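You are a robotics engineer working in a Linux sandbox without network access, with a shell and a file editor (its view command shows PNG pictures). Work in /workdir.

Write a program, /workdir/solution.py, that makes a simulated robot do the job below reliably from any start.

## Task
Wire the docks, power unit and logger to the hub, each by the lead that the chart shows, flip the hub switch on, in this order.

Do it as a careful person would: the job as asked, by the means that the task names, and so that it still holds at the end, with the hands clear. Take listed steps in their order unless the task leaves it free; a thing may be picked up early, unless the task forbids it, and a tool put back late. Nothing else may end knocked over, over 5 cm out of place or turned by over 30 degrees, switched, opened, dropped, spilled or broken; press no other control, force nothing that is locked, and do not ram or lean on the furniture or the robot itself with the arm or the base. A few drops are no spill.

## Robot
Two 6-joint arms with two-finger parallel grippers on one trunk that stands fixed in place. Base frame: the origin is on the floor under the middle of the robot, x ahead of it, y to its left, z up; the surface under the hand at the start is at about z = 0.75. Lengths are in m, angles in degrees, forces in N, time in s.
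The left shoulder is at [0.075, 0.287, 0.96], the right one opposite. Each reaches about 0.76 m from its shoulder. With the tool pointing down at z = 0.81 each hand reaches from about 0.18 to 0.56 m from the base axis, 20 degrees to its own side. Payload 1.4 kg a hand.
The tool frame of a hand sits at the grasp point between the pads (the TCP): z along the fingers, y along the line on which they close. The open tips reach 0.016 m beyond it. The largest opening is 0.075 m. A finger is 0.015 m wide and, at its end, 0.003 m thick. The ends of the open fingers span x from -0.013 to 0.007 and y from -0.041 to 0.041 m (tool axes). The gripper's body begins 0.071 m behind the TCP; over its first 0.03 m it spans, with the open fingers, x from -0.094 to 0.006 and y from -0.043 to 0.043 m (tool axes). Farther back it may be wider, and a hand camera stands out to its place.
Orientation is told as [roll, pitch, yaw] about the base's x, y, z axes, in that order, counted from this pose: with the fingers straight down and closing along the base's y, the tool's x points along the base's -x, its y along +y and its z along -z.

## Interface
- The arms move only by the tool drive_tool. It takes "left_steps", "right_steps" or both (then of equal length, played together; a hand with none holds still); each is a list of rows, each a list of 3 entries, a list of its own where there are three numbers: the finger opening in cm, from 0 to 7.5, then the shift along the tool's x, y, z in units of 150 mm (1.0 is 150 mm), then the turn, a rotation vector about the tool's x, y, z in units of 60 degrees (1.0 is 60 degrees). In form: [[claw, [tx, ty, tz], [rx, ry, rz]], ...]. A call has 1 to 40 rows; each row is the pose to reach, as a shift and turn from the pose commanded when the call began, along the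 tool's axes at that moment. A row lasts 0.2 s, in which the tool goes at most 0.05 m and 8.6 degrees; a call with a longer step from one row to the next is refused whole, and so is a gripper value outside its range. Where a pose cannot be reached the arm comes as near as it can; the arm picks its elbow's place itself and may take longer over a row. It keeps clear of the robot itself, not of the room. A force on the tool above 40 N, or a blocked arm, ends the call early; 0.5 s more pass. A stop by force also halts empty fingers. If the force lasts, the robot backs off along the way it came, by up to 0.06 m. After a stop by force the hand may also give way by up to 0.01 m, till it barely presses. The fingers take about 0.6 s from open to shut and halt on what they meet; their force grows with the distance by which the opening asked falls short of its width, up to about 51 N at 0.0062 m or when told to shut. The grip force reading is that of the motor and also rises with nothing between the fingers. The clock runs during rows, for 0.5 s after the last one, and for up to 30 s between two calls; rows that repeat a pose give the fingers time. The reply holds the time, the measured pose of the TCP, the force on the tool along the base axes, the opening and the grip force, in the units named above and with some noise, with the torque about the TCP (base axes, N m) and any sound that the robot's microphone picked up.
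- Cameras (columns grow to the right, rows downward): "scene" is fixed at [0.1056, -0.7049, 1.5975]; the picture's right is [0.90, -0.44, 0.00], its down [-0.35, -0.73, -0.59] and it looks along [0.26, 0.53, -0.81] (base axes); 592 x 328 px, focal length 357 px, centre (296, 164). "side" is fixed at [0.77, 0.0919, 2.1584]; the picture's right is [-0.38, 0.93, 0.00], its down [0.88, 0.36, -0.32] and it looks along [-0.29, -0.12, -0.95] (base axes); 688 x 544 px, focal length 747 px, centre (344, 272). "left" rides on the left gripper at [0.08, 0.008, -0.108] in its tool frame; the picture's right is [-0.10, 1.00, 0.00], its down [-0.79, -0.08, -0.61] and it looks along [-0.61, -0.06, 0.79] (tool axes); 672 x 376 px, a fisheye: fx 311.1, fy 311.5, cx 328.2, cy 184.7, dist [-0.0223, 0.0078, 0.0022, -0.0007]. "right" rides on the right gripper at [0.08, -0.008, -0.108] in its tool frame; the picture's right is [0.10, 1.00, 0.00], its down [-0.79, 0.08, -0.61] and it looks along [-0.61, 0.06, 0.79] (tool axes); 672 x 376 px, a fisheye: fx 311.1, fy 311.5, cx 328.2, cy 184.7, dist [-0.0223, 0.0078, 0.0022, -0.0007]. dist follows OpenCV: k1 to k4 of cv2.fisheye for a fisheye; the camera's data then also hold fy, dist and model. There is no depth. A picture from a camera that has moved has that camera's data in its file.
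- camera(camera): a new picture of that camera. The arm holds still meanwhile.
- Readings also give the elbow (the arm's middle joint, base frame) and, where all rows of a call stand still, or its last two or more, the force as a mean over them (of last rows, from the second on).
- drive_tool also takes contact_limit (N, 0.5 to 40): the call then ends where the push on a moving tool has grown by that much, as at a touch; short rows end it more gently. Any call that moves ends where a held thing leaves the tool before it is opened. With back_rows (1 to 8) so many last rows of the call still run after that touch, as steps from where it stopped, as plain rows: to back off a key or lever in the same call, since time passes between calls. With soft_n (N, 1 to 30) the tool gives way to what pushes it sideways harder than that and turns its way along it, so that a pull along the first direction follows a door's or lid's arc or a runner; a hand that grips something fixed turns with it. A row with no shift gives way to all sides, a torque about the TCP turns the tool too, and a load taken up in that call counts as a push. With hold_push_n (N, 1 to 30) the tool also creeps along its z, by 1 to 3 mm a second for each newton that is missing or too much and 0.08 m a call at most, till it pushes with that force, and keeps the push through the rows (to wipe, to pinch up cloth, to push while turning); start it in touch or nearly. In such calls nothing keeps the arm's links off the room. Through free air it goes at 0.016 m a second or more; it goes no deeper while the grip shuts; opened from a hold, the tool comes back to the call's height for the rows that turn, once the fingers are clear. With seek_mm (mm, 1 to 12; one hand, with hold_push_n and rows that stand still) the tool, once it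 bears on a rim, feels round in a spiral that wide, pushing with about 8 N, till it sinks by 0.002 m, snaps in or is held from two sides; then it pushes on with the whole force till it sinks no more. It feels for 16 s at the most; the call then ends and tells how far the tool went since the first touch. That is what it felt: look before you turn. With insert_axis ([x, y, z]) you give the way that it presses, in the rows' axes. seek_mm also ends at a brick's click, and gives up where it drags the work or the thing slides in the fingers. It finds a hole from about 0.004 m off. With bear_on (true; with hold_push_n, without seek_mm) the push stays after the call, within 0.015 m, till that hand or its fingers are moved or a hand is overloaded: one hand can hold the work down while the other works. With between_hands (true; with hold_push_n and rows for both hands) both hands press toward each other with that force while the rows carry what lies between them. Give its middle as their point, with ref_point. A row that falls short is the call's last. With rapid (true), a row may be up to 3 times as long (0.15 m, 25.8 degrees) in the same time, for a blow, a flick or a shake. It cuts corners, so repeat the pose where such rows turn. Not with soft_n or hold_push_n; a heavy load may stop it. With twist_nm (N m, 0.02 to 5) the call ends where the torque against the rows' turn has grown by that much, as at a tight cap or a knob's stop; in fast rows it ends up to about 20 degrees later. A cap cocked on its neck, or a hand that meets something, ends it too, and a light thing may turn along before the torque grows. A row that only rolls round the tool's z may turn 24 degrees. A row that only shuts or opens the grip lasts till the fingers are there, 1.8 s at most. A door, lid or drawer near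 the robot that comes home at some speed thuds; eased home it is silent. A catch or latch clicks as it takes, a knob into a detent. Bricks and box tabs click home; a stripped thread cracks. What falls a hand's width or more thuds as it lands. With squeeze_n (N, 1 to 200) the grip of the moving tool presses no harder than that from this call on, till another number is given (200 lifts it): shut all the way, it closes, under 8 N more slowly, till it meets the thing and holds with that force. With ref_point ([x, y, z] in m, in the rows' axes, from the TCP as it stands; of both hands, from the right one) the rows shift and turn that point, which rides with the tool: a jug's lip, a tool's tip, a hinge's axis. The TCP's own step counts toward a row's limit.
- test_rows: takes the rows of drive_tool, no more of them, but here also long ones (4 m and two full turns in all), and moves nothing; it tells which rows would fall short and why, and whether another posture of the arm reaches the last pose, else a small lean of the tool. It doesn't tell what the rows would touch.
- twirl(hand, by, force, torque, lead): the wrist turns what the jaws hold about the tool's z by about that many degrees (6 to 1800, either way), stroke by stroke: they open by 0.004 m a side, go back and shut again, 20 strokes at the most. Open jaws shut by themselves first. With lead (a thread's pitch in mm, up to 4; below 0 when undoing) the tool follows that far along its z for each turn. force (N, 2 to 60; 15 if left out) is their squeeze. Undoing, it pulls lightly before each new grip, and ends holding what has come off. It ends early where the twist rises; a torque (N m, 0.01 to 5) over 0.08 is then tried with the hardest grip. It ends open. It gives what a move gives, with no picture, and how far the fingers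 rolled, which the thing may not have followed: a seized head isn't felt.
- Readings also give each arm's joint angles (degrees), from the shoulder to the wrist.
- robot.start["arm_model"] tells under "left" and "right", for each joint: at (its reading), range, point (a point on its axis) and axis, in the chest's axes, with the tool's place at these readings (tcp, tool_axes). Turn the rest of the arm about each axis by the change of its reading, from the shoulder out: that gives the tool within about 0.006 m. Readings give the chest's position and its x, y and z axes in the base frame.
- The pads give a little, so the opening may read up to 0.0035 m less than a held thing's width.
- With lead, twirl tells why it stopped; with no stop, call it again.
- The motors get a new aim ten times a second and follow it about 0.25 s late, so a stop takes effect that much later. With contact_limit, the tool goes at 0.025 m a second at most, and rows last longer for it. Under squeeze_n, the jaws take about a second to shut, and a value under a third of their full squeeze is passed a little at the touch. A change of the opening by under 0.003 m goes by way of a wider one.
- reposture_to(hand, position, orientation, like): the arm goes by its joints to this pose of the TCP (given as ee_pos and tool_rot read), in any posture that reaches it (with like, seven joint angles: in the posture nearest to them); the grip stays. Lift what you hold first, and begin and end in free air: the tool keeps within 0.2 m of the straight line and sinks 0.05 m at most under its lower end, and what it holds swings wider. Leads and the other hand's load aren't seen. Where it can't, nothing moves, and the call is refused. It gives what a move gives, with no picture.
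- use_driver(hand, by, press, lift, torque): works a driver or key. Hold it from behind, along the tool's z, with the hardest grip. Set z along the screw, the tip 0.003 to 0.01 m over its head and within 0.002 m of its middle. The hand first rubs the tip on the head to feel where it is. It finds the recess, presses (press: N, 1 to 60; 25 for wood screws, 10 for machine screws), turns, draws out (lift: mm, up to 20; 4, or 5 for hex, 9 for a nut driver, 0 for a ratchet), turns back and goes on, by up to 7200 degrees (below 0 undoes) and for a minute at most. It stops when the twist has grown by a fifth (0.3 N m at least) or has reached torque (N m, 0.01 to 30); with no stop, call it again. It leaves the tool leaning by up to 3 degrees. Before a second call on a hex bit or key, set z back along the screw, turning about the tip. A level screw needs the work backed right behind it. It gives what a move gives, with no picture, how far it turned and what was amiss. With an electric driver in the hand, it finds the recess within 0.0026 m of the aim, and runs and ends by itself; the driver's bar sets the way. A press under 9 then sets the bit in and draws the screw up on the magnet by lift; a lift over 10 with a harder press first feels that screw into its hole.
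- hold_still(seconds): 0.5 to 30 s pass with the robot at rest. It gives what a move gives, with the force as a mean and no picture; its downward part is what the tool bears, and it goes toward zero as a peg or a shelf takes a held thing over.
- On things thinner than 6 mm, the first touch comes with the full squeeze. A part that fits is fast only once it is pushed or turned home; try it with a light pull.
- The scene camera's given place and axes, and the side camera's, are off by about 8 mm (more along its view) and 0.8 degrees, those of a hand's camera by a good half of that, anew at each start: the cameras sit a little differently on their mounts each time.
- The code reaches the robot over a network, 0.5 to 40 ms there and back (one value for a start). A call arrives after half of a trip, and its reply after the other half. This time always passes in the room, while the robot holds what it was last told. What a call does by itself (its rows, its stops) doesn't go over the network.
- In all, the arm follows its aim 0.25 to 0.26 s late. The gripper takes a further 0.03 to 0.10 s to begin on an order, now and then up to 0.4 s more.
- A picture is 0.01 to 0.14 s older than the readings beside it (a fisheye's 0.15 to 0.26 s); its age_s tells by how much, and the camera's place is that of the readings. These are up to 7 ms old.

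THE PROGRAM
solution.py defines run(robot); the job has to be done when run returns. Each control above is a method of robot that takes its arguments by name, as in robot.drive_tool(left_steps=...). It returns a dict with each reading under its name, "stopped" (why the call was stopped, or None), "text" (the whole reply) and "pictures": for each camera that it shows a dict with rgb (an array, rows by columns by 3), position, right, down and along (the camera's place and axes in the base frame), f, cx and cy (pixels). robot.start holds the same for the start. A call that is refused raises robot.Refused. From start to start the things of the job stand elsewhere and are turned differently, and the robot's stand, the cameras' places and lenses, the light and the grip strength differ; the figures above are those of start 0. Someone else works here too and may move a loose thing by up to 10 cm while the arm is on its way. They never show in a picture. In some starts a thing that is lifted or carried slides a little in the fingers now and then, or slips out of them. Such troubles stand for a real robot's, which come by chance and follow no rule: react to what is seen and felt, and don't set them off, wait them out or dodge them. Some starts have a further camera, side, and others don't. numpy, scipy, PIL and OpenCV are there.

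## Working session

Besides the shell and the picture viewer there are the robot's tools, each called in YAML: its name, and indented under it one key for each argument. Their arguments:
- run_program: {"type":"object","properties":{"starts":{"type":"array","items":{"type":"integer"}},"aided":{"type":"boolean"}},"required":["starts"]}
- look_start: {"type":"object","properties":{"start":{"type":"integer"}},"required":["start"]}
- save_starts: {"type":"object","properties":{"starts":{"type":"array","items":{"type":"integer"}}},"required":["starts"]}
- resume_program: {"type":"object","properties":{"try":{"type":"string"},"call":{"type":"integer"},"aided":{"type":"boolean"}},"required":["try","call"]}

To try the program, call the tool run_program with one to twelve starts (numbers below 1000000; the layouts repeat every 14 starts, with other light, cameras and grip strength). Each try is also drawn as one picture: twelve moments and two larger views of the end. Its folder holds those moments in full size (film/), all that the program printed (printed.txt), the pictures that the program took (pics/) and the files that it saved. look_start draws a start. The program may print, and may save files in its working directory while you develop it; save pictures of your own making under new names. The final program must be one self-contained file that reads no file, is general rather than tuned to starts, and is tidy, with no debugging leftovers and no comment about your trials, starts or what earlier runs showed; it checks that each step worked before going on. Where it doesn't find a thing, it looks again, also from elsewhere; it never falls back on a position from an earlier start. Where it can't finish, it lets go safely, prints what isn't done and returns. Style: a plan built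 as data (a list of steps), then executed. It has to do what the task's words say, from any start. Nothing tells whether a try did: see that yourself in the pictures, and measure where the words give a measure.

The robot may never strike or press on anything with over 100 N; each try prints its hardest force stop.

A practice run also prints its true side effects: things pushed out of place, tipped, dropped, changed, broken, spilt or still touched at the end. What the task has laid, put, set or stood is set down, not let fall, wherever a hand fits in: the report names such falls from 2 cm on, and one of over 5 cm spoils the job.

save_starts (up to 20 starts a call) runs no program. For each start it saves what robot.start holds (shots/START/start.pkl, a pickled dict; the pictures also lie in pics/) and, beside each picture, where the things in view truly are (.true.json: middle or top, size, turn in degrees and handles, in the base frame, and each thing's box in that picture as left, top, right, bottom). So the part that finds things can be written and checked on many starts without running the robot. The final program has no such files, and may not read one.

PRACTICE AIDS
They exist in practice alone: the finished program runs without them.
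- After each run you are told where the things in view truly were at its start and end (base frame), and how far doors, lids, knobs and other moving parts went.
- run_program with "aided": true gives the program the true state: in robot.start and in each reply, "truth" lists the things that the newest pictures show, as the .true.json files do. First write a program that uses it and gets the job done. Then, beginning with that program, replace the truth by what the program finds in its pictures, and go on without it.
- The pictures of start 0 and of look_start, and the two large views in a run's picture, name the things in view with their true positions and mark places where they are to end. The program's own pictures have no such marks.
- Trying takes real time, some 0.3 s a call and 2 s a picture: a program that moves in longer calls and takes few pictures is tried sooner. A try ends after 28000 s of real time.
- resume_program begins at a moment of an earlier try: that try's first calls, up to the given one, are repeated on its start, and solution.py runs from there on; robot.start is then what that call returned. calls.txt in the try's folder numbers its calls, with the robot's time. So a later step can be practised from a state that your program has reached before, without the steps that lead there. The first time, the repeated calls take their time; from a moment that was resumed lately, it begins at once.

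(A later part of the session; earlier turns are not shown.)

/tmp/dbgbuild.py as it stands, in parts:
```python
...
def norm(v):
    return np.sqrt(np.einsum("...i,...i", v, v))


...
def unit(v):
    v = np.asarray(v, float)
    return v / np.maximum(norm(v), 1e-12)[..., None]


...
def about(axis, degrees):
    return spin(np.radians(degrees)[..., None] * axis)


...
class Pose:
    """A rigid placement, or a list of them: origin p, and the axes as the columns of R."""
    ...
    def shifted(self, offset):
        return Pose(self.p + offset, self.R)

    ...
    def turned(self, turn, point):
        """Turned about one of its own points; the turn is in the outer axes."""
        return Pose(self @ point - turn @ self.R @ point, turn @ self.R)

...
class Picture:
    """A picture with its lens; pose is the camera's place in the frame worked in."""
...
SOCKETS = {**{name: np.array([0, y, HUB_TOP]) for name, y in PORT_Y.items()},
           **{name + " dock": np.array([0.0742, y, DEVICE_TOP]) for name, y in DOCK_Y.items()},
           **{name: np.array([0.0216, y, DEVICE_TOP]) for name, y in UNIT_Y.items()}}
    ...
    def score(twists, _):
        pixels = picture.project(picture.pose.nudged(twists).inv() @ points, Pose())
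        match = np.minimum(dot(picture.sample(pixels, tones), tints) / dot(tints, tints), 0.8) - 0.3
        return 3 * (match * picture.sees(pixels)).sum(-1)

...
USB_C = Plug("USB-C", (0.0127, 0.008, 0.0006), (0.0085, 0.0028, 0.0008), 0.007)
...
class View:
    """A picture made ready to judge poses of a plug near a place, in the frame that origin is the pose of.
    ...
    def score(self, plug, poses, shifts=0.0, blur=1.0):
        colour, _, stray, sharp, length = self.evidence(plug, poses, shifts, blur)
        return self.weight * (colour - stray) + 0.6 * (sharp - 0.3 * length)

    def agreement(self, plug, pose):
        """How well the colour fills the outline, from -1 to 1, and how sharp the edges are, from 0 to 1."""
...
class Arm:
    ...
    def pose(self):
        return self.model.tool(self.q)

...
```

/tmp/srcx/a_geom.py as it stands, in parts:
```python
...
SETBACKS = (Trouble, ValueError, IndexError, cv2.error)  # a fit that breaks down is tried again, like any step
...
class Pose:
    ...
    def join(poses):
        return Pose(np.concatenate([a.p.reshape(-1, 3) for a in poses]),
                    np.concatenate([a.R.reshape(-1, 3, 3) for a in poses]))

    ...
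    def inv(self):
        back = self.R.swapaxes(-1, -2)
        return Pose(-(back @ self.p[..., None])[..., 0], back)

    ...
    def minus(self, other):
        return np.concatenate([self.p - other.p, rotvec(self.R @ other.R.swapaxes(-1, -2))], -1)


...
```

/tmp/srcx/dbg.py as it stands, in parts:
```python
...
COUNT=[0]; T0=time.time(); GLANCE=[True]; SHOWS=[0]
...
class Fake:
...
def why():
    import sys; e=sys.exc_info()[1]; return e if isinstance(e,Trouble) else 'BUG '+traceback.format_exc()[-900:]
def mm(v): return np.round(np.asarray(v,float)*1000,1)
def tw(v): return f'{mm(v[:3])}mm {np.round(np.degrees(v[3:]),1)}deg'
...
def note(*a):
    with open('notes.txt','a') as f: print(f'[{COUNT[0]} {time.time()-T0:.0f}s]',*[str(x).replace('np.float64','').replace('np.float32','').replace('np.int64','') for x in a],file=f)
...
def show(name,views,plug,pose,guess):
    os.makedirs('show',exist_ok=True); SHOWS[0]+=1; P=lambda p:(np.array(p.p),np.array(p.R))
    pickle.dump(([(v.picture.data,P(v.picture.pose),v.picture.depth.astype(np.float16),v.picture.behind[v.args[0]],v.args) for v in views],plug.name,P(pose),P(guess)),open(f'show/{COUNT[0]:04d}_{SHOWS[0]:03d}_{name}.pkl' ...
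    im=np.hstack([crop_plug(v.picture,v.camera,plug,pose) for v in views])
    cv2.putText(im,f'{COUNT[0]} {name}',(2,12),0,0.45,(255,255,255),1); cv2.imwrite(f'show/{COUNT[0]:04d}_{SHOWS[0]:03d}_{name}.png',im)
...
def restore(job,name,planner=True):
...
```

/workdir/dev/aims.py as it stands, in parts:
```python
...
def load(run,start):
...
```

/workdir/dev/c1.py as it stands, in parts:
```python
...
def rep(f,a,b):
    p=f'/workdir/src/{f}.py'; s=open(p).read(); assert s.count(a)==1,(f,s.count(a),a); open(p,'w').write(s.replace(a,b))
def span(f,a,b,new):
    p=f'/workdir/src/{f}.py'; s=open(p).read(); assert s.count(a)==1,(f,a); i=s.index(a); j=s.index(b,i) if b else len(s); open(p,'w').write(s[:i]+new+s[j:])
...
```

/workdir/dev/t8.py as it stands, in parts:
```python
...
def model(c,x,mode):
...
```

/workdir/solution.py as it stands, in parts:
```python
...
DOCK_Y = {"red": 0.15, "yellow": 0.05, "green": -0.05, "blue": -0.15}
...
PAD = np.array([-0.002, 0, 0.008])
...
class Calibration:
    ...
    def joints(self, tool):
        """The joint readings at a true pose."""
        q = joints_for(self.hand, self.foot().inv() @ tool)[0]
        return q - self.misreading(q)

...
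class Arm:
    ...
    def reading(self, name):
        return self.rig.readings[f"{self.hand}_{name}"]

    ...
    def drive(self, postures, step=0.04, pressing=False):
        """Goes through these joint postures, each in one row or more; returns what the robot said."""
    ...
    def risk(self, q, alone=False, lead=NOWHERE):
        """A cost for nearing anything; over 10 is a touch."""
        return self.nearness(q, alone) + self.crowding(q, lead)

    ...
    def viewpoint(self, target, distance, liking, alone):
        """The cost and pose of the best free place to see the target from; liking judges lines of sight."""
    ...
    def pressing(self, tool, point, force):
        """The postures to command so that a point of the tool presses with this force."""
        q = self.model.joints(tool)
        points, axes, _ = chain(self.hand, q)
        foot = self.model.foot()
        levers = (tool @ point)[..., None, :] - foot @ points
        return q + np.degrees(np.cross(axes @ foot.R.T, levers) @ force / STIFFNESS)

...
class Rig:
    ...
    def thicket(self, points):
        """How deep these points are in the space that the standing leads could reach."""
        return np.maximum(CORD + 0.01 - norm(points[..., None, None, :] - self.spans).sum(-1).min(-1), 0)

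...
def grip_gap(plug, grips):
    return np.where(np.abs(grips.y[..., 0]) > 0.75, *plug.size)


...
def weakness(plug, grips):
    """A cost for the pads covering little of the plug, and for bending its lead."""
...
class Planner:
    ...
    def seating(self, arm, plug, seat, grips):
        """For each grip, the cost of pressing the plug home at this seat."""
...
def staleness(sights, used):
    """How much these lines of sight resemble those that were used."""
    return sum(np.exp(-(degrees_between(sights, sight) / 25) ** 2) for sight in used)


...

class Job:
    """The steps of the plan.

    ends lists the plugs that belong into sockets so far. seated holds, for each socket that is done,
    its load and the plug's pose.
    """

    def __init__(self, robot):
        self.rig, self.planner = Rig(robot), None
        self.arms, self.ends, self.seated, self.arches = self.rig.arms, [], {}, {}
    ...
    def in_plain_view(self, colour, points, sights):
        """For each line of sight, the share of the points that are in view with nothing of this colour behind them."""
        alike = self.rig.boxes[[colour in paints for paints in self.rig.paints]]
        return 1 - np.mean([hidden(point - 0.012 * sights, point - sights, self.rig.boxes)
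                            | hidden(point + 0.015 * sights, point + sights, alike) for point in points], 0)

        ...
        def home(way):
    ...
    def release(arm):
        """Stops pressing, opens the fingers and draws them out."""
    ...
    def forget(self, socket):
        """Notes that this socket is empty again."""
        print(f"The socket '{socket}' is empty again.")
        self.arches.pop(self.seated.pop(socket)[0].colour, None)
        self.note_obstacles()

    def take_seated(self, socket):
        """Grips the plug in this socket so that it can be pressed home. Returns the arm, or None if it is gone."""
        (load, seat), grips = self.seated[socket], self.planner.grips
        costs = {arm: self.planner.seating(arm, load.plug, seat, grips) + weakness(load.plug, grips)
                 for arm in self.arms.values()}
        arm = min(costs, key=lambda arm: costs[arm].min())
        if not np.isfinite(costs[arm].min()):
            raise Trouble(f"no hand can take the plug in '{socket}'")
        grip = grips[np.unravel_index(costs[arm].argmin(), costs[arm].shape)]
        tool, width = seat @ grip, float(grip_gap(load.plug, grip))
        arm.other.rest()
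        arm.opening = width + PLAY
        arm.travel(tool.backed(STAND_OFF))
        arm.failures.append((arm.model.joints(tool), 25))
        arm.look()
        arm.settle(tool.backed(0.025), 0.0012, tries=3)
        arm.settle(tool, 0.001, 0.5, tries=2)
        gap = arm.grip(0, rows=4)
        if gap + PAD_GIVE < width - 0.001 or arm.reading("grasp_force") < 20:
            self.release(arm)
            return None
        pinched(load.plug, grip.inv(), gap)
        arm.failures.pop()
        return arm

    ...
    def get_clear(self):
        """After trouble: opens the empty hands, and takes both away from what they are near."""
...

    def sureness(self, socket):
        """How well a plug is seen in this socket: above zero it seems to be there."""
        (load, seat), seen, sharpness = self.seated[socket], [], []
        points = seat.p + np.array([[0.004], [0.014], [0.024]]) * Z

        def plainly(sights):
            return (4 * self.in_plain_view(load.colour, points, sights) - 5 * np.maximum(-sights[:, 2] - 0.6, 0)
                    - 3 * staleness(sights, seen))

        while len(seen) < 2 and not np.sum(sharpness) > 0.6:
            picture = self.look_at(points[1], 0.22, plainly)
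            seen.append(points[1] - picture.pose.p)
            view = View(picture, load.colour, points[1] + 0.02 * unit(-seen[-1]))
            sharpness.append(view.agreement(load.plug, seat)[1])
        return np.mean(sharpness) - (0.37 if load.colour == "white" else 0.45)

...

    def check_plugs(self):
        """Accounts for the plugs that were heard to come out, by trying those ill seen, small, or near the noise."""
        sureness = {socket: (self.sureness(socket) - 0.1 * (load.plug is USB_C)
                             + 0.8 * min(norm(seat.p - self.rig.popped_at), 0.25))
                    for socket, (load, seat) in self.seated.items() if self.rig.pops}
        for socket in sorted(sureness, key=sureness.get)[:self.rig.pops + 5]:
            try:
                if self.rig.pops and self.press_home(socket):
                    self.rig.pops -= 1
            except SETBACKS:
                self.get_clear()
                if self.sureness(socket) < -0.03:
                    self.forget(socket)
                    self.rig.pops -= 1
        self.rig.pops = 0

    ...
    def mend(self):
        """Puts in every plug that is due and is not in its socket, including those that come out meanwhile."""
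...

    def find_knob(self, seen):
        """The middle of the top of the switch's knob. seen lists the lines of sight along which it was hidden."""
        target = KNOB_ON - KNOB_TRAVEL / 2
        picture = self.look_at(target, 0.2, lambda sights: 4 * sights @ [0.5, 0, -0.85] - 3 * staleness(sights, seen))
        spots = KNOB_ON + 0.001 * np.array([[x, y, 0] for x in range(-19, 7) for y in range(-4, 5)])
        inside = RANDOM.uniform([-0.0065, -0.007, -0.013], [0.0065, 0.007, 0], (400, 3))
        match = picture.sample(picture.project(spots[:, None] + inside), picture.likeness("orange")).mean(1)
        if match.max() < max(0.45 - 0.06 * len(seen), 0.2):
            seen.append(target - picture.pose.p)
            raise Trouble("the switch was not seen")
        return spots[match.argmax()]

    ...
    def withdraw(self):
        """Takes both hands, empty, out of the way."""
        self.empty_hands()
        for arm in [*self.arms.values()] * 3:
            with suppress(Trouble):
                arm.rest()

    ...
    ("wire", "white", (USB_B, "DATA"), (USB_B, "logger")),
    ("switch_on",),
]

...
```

```bash
cd /workdir/dev; cat > ln2.py <<'E'
from rb import *
from functools import lru_cache
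ang=np.arange(-28,29,4.0)
sh=0.5*np.stack(np.meshgrid(range(-3,4),range(-3,4)),-1).reshape(-1,1,2)
for start in sys.argv[1:]:
  for n,c,d,P,depth,behind in sorted(pickle.load(open(f'/tmp/ln_{start}.pkl','rb')),key=lambda r:r[1]):
    pic=S.Picture(d); pic.pose=S.Pose(*P); pic.depth=depth; pic.behind=behind
    seat=S.Pose(S.SOCKETS[c+' dock'],S.DOWN); mid=seat@S.MIDDLE; sight=S.unit(mid-pic.pose.p)
    view=S.View(pic,c,mid-0.02*sight)
    poses=seat.turned(S.about(S.Y,ang),S.USB_C.tip).shifted(0.007*np.abs(np.radians(ang))[:,None]*S.Z)
    sc=np.array([view.score(S.USB_C,p.shifted(np.zeros((len(sh),3))),sh).max() for p in poses])
    up=sc[np.abs(ang)<=4].max(); ln=np.where(np.abs(ang)>=12,sc,-99)
    print(start,n,c.ljust(6),'d %.2f'%S.norm(mid-pic.pose.p),sight.round(2),'best',ang[sc.argmax()],'up %.1f lean %.1f'%(up,ln.max()),'sharp',np.round([view.agreement(S.USB_C,seat)[1],view.agreement(S.USB_C,poses[ln.argmax()])[1]],2), '<<<' if ln.max()>up else '')
E
python3 ln2.py 105 31
```

```text
105 894 blue   d 0.28 [ 0.88  0.17 -0.44] best -28.0 up -37.7 lean -26.9 sharp [0.17 0.23] <<<
105 910 blue   d 0.30 [ 0.95 -0.25 -0.18] best 0.0 up -44.0 lean -45.8 sharp [0.12 0.14] 
105 947 blue   d 0.16 [ 0.84  0.06 -0.54] best 28.0 up 14.1 lean 17.1 sharp [0.45 0.46] <<<
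105 1104 blue   d 0.22 [ 0.92  0.32 -0.25] best 8.0 up 27.1 lean 27.6 sharp [0.54 0.57] <<<
105 1139 blue   d 0.26 [ 0.72 -0.39 -0.57] best 0.0 up 15.7 lean 4.4 sharp [0.49 0.41] 
105 1164 blue   d 0.23 [ 0.61 -0.06 -0.79] best 4.0 up 15.4 lean 12.8 sharp [0.49 0.47] 
105 1182 blue   d 0.27 [ 0.49  0.01 -0.87] best 4.0 up 8.8 lean 8.6 sharp [0.45 0.44] 
105 1207 blue   d 0.31 [ 0.76  0.34 -0.55] best 8.0 up 13.9 lean 13.2 sharp [0.48 0.47] 
105 1248 blue   d 0.29 [ 0.88  0.17 -0.44] best 4.0 up 20.5 lean 19.1 sharp [0.54 0.53] 
105 1331 blue   d 0.25 [ 0.75  0.55 -0.36] best 8.0 up 6.2 lean 6.2 sharp [0.47 0.47] <<<
105 1392 blue   d 0.27 [ 0.86 -0.08 -0.5 ] best 0.0 up 12.9 lean 10.2 sharp [0.53 0.5 ] 
105 894 green  d 0.32 [ 0.79  0.47 -0.39] best 8.0 up 11.4 lean 11.5 sharp [0.49 0.5 ] <<<
105 910 green  d 0.29 [ 0.98  0.09 -0.18] best 28.0 up 9.6 lean 10.9 sharp [0.57 0.58] <<<
105 947 green  d 0.19 [ 0.7   0.57 -0.44] best 8.0 up 18.7 lean 19.4 sharp [0.43 0.5 ] <<<
105 948 green  d 0.26 [ 0.67 -0.6  -0.43] best 8.0 up -4.1 lean -9.9 sharp [0.44 0.44] 
105 1083 green  d 0.32 [ 0.73 -0.52 -0.44] best 8.0 up 13.6 lean 13.4 sharp [0.47 0.5 ] 
105 1139 green  d 0.24 [ 0.79 -0.01 -0.62] best 28.0 up -1.1 lean 6.6 sharp [0.45 0.49] <<<
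105 1219 green  d 0.20 [ 0.33  0.91 -0.26] best 4.0 up 69.6 lean 43.0 sharp [0.49 0.46] 
105 1248 green  d 0.32 [ 0.79  0.46 -0.4 ] best 12.0 up 3.9 lean 6.3 sharp [0.53 0.57] <<<
105 1331 green  d 0.31 [ 0.59  0.75 -0.29] best 4.0 up 8.5 lean 6.2 sharp [0.51 0.52] 
105 1392 green  d 0.28 [ 0.83  0.27 -0.48] best 8.0 up 15.8 lean 15.7 sharp [0.5  0.51] 
105 1011 red    d 0.20 [ 0.94 -0.32 -0.13] best 8.0 up 23.9 lean 29.0 sharp [0.47 0.56] <<<
105 1053 red    d 0.32 [ 0.63 -0.29 -0.72] best 0.0 up 14.0 lean 9.5 sharp [0.54 0.52] 
105 1056 red    d 0.20 [ 0.11 -0.57 -0.81] best 0.0 up 3.1 lean -4.8 sharp [0.33 0.26] 
105 1064 red    d 0.32 [ 0.89  0.16 -0.42] best 4.0 up 23.3 lean 22.4 sharp [0.66 0.65] 
105 1076 red    d 0.25 [ 0.82 -0.15 -0.55] best 0.0 up 22.4 lean 22.2 sharp [0.59 0.56] 
105 947 yellow d 0.26 [ 0.51  0.8  -0.32] best -16.0 up 4.8 lean 9.9 sharp [0.51 0.55] <<<
105 1012 yellow d 0.20 [ 0.77  0.56 -0.32] best -20.0 up 3.4 lean 22.5 sharp [0.46 0.49] <<<
105 1056 yellow d 0.27 [ 0.08 -0.79 -0.6 ] best -20.0 up 11.7 lean 30.8 sharp [0.43 0.53] <<<
105 1061 yellow d 0.28 [ 0.72 -0.55 -0.43] best -8.0 up 24.7 lean 25.1 sharp [0.55 0.6 ] <<<
105 1064 yellow d 0.32 [ 0.89 -0.15 -0.42] best 20.0 up 15.1 lean 20.6 sharp [0.58 0.61] <<<
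105 1073 yellow d 0.32 [ 0.52  0.05 -0.85] best -16.0 up -2.7 lean -0.4 sharp [0.54 0.57] <<<
105 1076 yellow d 0.28 [ 0.73 -0.48 -0.49] best -8.0 up 19.6 lean 18.9 sharp [0.54 0.55] 
105 1364 yellow d 0.32 [ 0.69  0.51 -0.51] best -12.0 up 10.7 lean 16.0 sharp [0.5  0.55] <<<
105 1392 yellow d 0.33 [ 0.73  0.55 -0.42] best -16.0 up 5.2 lean 16.3 sharp [0.41 0.54] <<<
31 853 blue   d 0.15 [-0.07  0.88 -0.47] best 4.0 up 71.6 lean 0.7 sharp [0.3  0.17] 
31 854 blue   d 0.26 [ 0.82 -0.5  -0.27] best 12.0 up -2.5 lean -2.1 sharp [0.45 0.45] <<<
31 1182 blue   d 0.27 [ 0.99  0.03 -0.12] best 8.0 up 16.8 lean 16.6 sharp [0.64 0.64] 
31 1221 blue   d 0.29 [ 0.65 -0.66 -0.38] best -4.0 up 28.0 lean 12.9 sharp [0.62 0.54] 
31 1272 blue   d 0.23 [ 0.92 -0.25 -0.31] best 4.0 up 24.9 lean 21.3 sharp [0.63 0.61] 
31 1331 blue   d 0.26 [ 0.84 -0.12 -0.52] best 0.0 up 16.6 lean 15.5 sharp [0.54 0.52] 
31 853 green  d 0.24 [-0.04  0.96 -0.29] best 0.0 up -4.2 lean -21.6 sharp [0.52 0.43] 
31 854 green  d 0.23 [ 0.94 -0.14 -0.32] best 4.0 up 24.0 lean 20.8 sharp [0.54 0.54] 
31 1305 green  d 0.27 [ 0.77  0.24 -0.59] best 0.0 up 19.9 lean 13.0 sharp [0.55 0.49] 
31 948 red    d 0.22 [ 0.98  0.19 -0.09] best -24.0 up 30.2 lean 42.6 sharp [0.66 0.74] <<<
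31 976 red    d 0.30 [ 0.4  -0.82 -0.4 ] best -16.0 up 21.6 lean 37.9 sharp [0.37 0.51] <<<
31 1003 red    d 0.25 [ 0.97  0.08 -0.22] best -16.0 up 39.9 lean 44.3 sharp [0.73 0.76] <<<
31 1010 red    d 0.20 [ 0.83  0.43 -0.35] best -16.0 up 26.3 lean 44.5 sharp [0.53 0.67] <<<
31 1019 red    d 0.32 [ 0.76 -0.49 -0.42] best -16.0 up 10.4 lean 18.7 sharp [0.49 0.57] <<<
31 1020 red    d 0.25 [ 0.94  0.3  -0.18] best -16.0 up 27.2 lean 37.2 sharp [0.63 0.74] <<<
31 1071 red    d 0.20 [ 0.83  0.41 -0.37] best -16.0 up 11.6 lean 39.6 sharp [0.44 0.65] <<<
31 1272 yellow d 0.26 [ 0.79  0.55 -0.27] best 4.0 up 26.3 lean 18.1 sharp [0.58 0.52] 
31 1273 yellow d 0.27 [ 0.76 -0.49 -0.43] best 8.0 up 26.2 lean 18.4 sharp [0.53 0.54] 
31 1305 yellow d 0.31 [ 0.67  0.53 -0.51] best 4.0 up 21.9 lean 12.6 sharp [0.57 0.5 ] 
31 1331 yellow d 0.31 [ 0.72  0.54 -0.45] best 4.0 up 18.0 lean 13.2 sharp [0.49 0.5 ] 
```

```bash
cd /workdir; cp -r src bak/src_12; cp solution.py bak/final_2.py; cd dev; cat > c14.py <<'E'
from c1 import *
rep(G,'''    def take_seated(self, socket):
        """Grips the plug in this socket so that it can be pressed home. Returns the arm, or None if it is gone."""
        (load, seat), grips = self.seated[socket], self.planner.grips
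        costs = {arm: self.planner.seating(arm, load.plug, seat, grips) + weakness(load.plug, grips)
                 for arm in self.arms.values()}
''','''    def take_seated(self, socket, lean=0):
        """Grips the plug in this socket so that it can be pressed home. Returns the arm, or None if it is gone."""
        (load, seat), grips = self.seated[socket], self.planner.grips
        stances = [leaning(load.plug, seat, angle) for angle in {0, lean}]
        costs = {arm: np.max([self.planner.seating(arm, load.plug, stance, grips) for stance in stances], 0)
                 + weakness(load.plug, grips) for arm in self.arms.values()}
''')
rep(G,'''        tool, width = seat @ grip, float(grip_gap(load.plug, grip))
        note('unplug', socket, arm.hand, round(costs[arm].min(), 1))  #D
''','''        tool, width = leaning(load.plug, seat, lean) @ grip, float(grip_gap(load.plug, grip))
        note('unplug', socket, arm.hand, round(costs[arm].min(), 1), tool.z.round(2), tool.y.round(2))  #D
''')
rep(G,'''class Job:
''','''def leaning(plug, seat, degrees):
    """The pose of a plug that is bent over in its socket, away from the robot."""
    rise = plug.tip[2] * np.abs(np.radians(degrees))
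    return seat.turned(about(Y, degrees), plug.tip).shifted(np.multiply.outer(rise, Z))


class Job:
''')
span(G,'    def sureness(self, socket):','    def check_plugs(self):','''    def views_of(self, socket):
        """Yields views of the plug in this socket from two sides; each is taken only when it is asked for."""
        (load, seat), seen = self.seated[socket], []
        points = seat.p + np.outer([0.004, 0.014, 0.024], Z)

        def plainly(sights):
            return (4 * self.in_plain_view(load.colour, points, sights) - 5 * np.maximum(-sights[:, 2] - 0.6, 0)
                    + 6 * np.minimum(np.abs(sights[:, 1]), 0.6) - 3 * staleness(sights, seen))

        for _ in range(2):
            picture = self.look_at(points[1], 0.22, plainly)
            seen.append(points[1] - picture.pose.p)
            note('view', socket, unit(seen[-1]).round(2), round(norm(seen[-1]), 2), picture.quality)  #D
            yield View(picture, load.colour, points[1] - 0.02 * unit(seen[-1]))

    def sureness(self, socket):
        """How well a plug is seen in this socket: above zero it seems to be there."""
        (load, seat), sharpness = self.seated[socket], []
        for view in self.views_of(socket):
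            sharpness.append(view.agreement(load.plug, seat)[1])
            note('seated?', socket, np.round(sharpness, 2), np.round(view.agreement(load.plug, seat)[0], 2))  #D
            show('sure', [view], load.plug, seat, seat)  #D
            if sharpness[-1] > 0.6:
                break
        return np.mean(sharpness) - (0.37 if load.colour == "white" else 0.45)

    def lean_of(self, socket):
        """The angle by which the plug in this socket is clearly seen to be bent over, or 0."""
        (load, seat), angles, scores = self.seated[socket], np.arange(-28, 29, 4), 0
        shifts = 0.5 * np.stack(np.meshgrid(range(-3, 4), range(-3, 4)), -1).reshape(-1, 1, 2)
        for view in self.views_of(socket):
            scores = scores + np.array([view.score(load.plug, Pose.join([pose] * len(shifts)), shifts).max()
                                        for pose in leaning(load.plug, seat, angles)])
            evidence = scores[np.abs(angles) > 10].max() - scores[np.abs(angles) < 6].max()
            note('lean', socket, angles[scores.argmax()], round(evidence, 1), scores.round())  #D
            show('lean', [view], load.plug, leaning(load.plug, seat, angles[scores.argmax()]), seat)  #D
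            if evidence < -4:
                break
        return angles[scores.argmax()] if evidence > 10 else 0

    def press_home(self, socket, lean=0):
        """Grips the plug in this socket, sets it upright and presses it. Returns whether it was out or loose."""
        (load, seat), arm = self.seated[socket], self.take_seated(socket, lean)
        if not arm:
            self.forget(socket)
            return True
        grip = leaning(load.plug, seat, lean).inv() @ arm.model.tool(arm.aim_q - arm.sag)
        tools = leaning(load.plug, seat, lean * np.array([0.6, 0.2, -0.2, -0.2, 0, 0])) @ grip
        said = arm.drive([arm.pressing(tool.shifted(-0.00025 * force * Z), PAD, -force * Z) + arm.sag
                          for tool, force in zip(tools, (3, 6, 10, 13, 13, 13))], pressing=True)
        note('pressed', tw(arm.pose.minus(tools[-1])), mm(arm.gap), arm.reading('force'))  #D
        self.release(arm)
        print(f"The plug in '{socket}'", "was loose and is home again." if "snap" in said else "is firm.")
        return "snap" in said

''')
rep(G,'''    def find_knob(self, seen):''','''    def straighten(self):
        """Sets the docks' plugs upright: their thin ends let a hand or a lead bend them over without a sound."""
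        for socket in [name + " dock" for name in DOCK_Y]:
            for _ in range(3):
                try:
                    lean = self.lean_of(socket)
                    if not lean:
                        break
                    print(f"The plug in '{socket}' leans by {abs(lean)} degrees.")
                    self.press_home(socket, lean)
                except SETBACKS:
                    note('TROUBLE', why())  #D
                    self.get_clear()
                self.mend()

    def find_knob(self, seen):''')
rep(G,'''    ("switch_on",),
''','''    ("straighten",),
    ("switch_on",),
''')
E
python3 c14.py; sed -n '/^def about/,/^def rotvec/p;/^class Pose/,/def inv/p' ../src/a_geom.py; cd ../src; cat > /tmp/tail.py <<'E'
def run(robot):
    job=Job(robot); restore(job,'/workdir/runs/038_start31/state_6_640.pkl'); COUNT[0]=640
    del DOCK_Y['blue']
    try: job.straighten()
    finally: DOCK_Y['blue']=-0.15
    job.withdraw()
E
sed -i "s/    del DOCK_Y\['blue'\]/    lo=job.lean_of; job.lean_of=lambda s: lo(s) if s in job.seated else 0/" /tmp/tail.py
cat [a-z]_*.py dbg.py /tmp/tail.py > ../solution.py; python3 -m py_compile ../solution.py; cd ../dev; cat > ln3.py <<'E'
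from rb import *
job=S.Job(S.Fake(31)); S.restore(job,'/workdir/runs/038_start31/state_12_1260.pkl')
seat=job.seated['red dock'][1]
print(S.leaning(S.USB_C,seat,0).minus(seat), S.leaning(S.USB_C,seat,np.int64(-16)).minus(seat), len(S.leaning(S.USB_C,seat,np.arange(3))))
for s in [c+' dock' for c in S.DOCK_Y]:
    load,seat=job.seated[s]; grips=job.planner.grips
    for lean in (0,-20):
        st=[S.leaning(load.plug,seat,a) for a in {0,lean}]
        for arm in job.arms.values():
            c=np.max([job.planner.seating(arm,load.plug,x,grips) for x in st],0)+S.weakness(load.plug,grips)
            t=seat@grips[np.unravel_index(c.argmin(),c.shape)]
            print(s,lean,arm.hand,c.min().round(1),t.z.round(2),t.y.round(2))
    def look_at(target,distance,liking):
        for arm in job.arms.values():
            c,t=arm.viewpoint(target,distance,liking,alone=True); v=target-t@S.LENS
            print('   view',arm.hand,round(c,1),S.unit(v).round(2),round(S.norm(v),2),'risk',arm.risk(arm.model.joints(t),True).round(2),'thicket',S.mm(job.rig.thicket(t.p)),S.mm(t.p))
        raise KeyError
    job.look_at=look_at
    try: next(job.views_of(s))
    except KeyError: pass
E
python3 ln3.py
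```

```text
def about(axis, degrees):
    return spin(np.radians(degrees)[..., None] * axis)


def rotvec(matrix):
class Pose:
    """A rigid placement, or a list of them: origin p, and the axes as the columns of R."""

    def __init__(self, p=(0, 0, 0), R=np.eye(3)):
        p, R = np.asarray(p, float), np.asarray(R, float)
        shape = np.broadcast_shapes(p.shape[:-1], R.shape[:-2])
        self.p, self.R = np.broadcast_to(p, shape + (3,)), np.broadcast_to(R, shape + (3, 3))
        self.x, self.y, self.z = (self.R[..., k] for k in range(3))

    @staticmethod
    def from_axes(p, x, z):
        z = unit(z)
        x = unit(x - dot(x, z)[..., None] * z)
        return Pose(p, np.stack([x, np.cross(z, x), z], -1))

    @staticmethod
    def join(poses):
        return Pose(np.concatenate([a.p.reshape(-1, 3) for a in poses]),
                    np.concatenate([a.R.reshape(-1, 3, 3) for a in poses]))

    def __getitem__(self, index):
        return Pose(self.p[index], self.R[index])

    def __len__(self):
        return len(self.p)

    def __matmul__(self, other):
        if isinstance(other, Pose):
            return Pose(self.p + (self.R @ other.p[..., None])[..., 0], self.R @ other.R)
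        other = np.asarray(other, float)
        return other @ self.R.swapaxes(-1, -2) + (self.p if other.ndim == 1 else self.p[..., None, :])

    def rotation(self):
        return Rotation.from_matrix(np.array(self.R))

    def inv(self):
[0. 0. 0. 0. 0. 0.] [-0.0019  0.      0.0017  0.     -0.2793  0.    ] 3
red dock 0 left 3.8 [ 0.57  0.   -0.82] [0. 1. 0.]
red dock 0 right 6.4 [ 0.85  0.   -0.53] [0. 1. 0.]
red dock -20 left 9.7 [ 0.57  0.   -0.82] [0. 1. 0.]
red dock -20 right inf [-0.57  0.   -0.82] [-0. -1.  0.]
   view left -1.7 [ 0.02 -1.   -0.09] 0.23 risk 0.25 thicket 27.1 [ 97.  245.5  82.6]
   view right 1.0 [ 0.55  0.82 -0.16] 0.22 risk 3.22 thicket 179.8 [39.9 70.2 88.5]
yellow dock 0 left 5.6 [ 0.71  0.   -0.71] [0. 1. 0.]
yellow dock 0 right 5.2 [ 0.57  0.   -0.82] [0. 1. 0.]
yellow dock -20 left 8.9 [ 0.57  0.   -0.82] [0. 1. 0.]
yellow dock -20 right 8.3 [ 0.57  0.   -0.82] [0. 1. 0.]
   view left -0.0 [ 0.09 -0.98 -0.16] 0.27 risk 1.44 thicket 99.6 [ 54.8 183.7  96.4]
   view right 0.9 [ 0.22  0.97 -0.13] 0.24 risk 2.77 thicket 195.1 [ 60.2 -52.5  87.6]
green dock 0 left 7.5 [ 0.85  0.   -0.53] [0. 1. 0.]
green dock 0 right 4.7 [-0.    0.71 -0.71] [-1. -0.  0.]
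green dock -20 left inf [-0.57  0.   -0.82] [-0. -1.  0.]
green dock -20 right 10.3 [ 0.57  0.   -0.82] [0. 1. 0.]
   view left 0.4 [ 0.36 -0.92 -0.15] 0.27 risk 2.05 thicket 167.5 [10.2 64.7 94.4]
   view right 0.0 [ 0.05  0.99 -0.12] 0.33 risk 0.33 thicket 44.9 [  77.1 -246.5   97.2]
blue dock 0 left inf [-0.57  0.   -0.82] [-0. -1.  0.]
blue dock 0 right 3.7 [-0.    0.71 -0.71] [-1. -0.  0.]
blue dock -20 left inf [-0.57  0.   -0.82] [-0. -1.  0.]
blue dock -20 right 11.0 [ 0.57  0.   -0.82] [0. 1. 0.]
   view left 0.3 [ 0.52 -0.84 -0.17] 0.24 risk 2.26 thicket 190.3 [ 34.8 -53.6  92.3]
   view right -1.1 [ 0.27  0.95 -0.13] 0.22 risk 0.85 thicket 64.0 [  69.7 -238.1   85.7]
```

```bash
cd /workdir; ls; cat /tmp/tail.py; wc -l src/*.py; ls runs 2>/dev/null | tail -20
```

```text
__pycache__
bak
dev
old
pics
runs
shots
solution.py
src
start0
view
def run(robot):
    job=Job(robot); restore(job,'/workdir/runs/038_start31/state_6_640.pkl'); COUNT[0]=640
    lo=job.lean_of; job.lean_of=lambda s: lo(s) if s in job.seated else 0
    try: job.straighten()
    finally: DOCK_Y['blue']=-0.15
    job.withdraw()
   214 src/a_geom.py
   118 src/b_picture.py
   158 src/c_bench.py
   220 src/d_plug.py
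   101 src/dbg.py
   548 src/e_arm.py
   346 src/f_plan.py
   836 src/g_job.py
  2541 total
039_start31
041_start100
041_start101
041_start102
041_start103
041_start104
041_start105
041_start106
042_start100
042_start106
043_start100
043_start106
044_start100
044_start106
047_start104
048_start104
049_start104
050_start104
051_start104
052_start104
```

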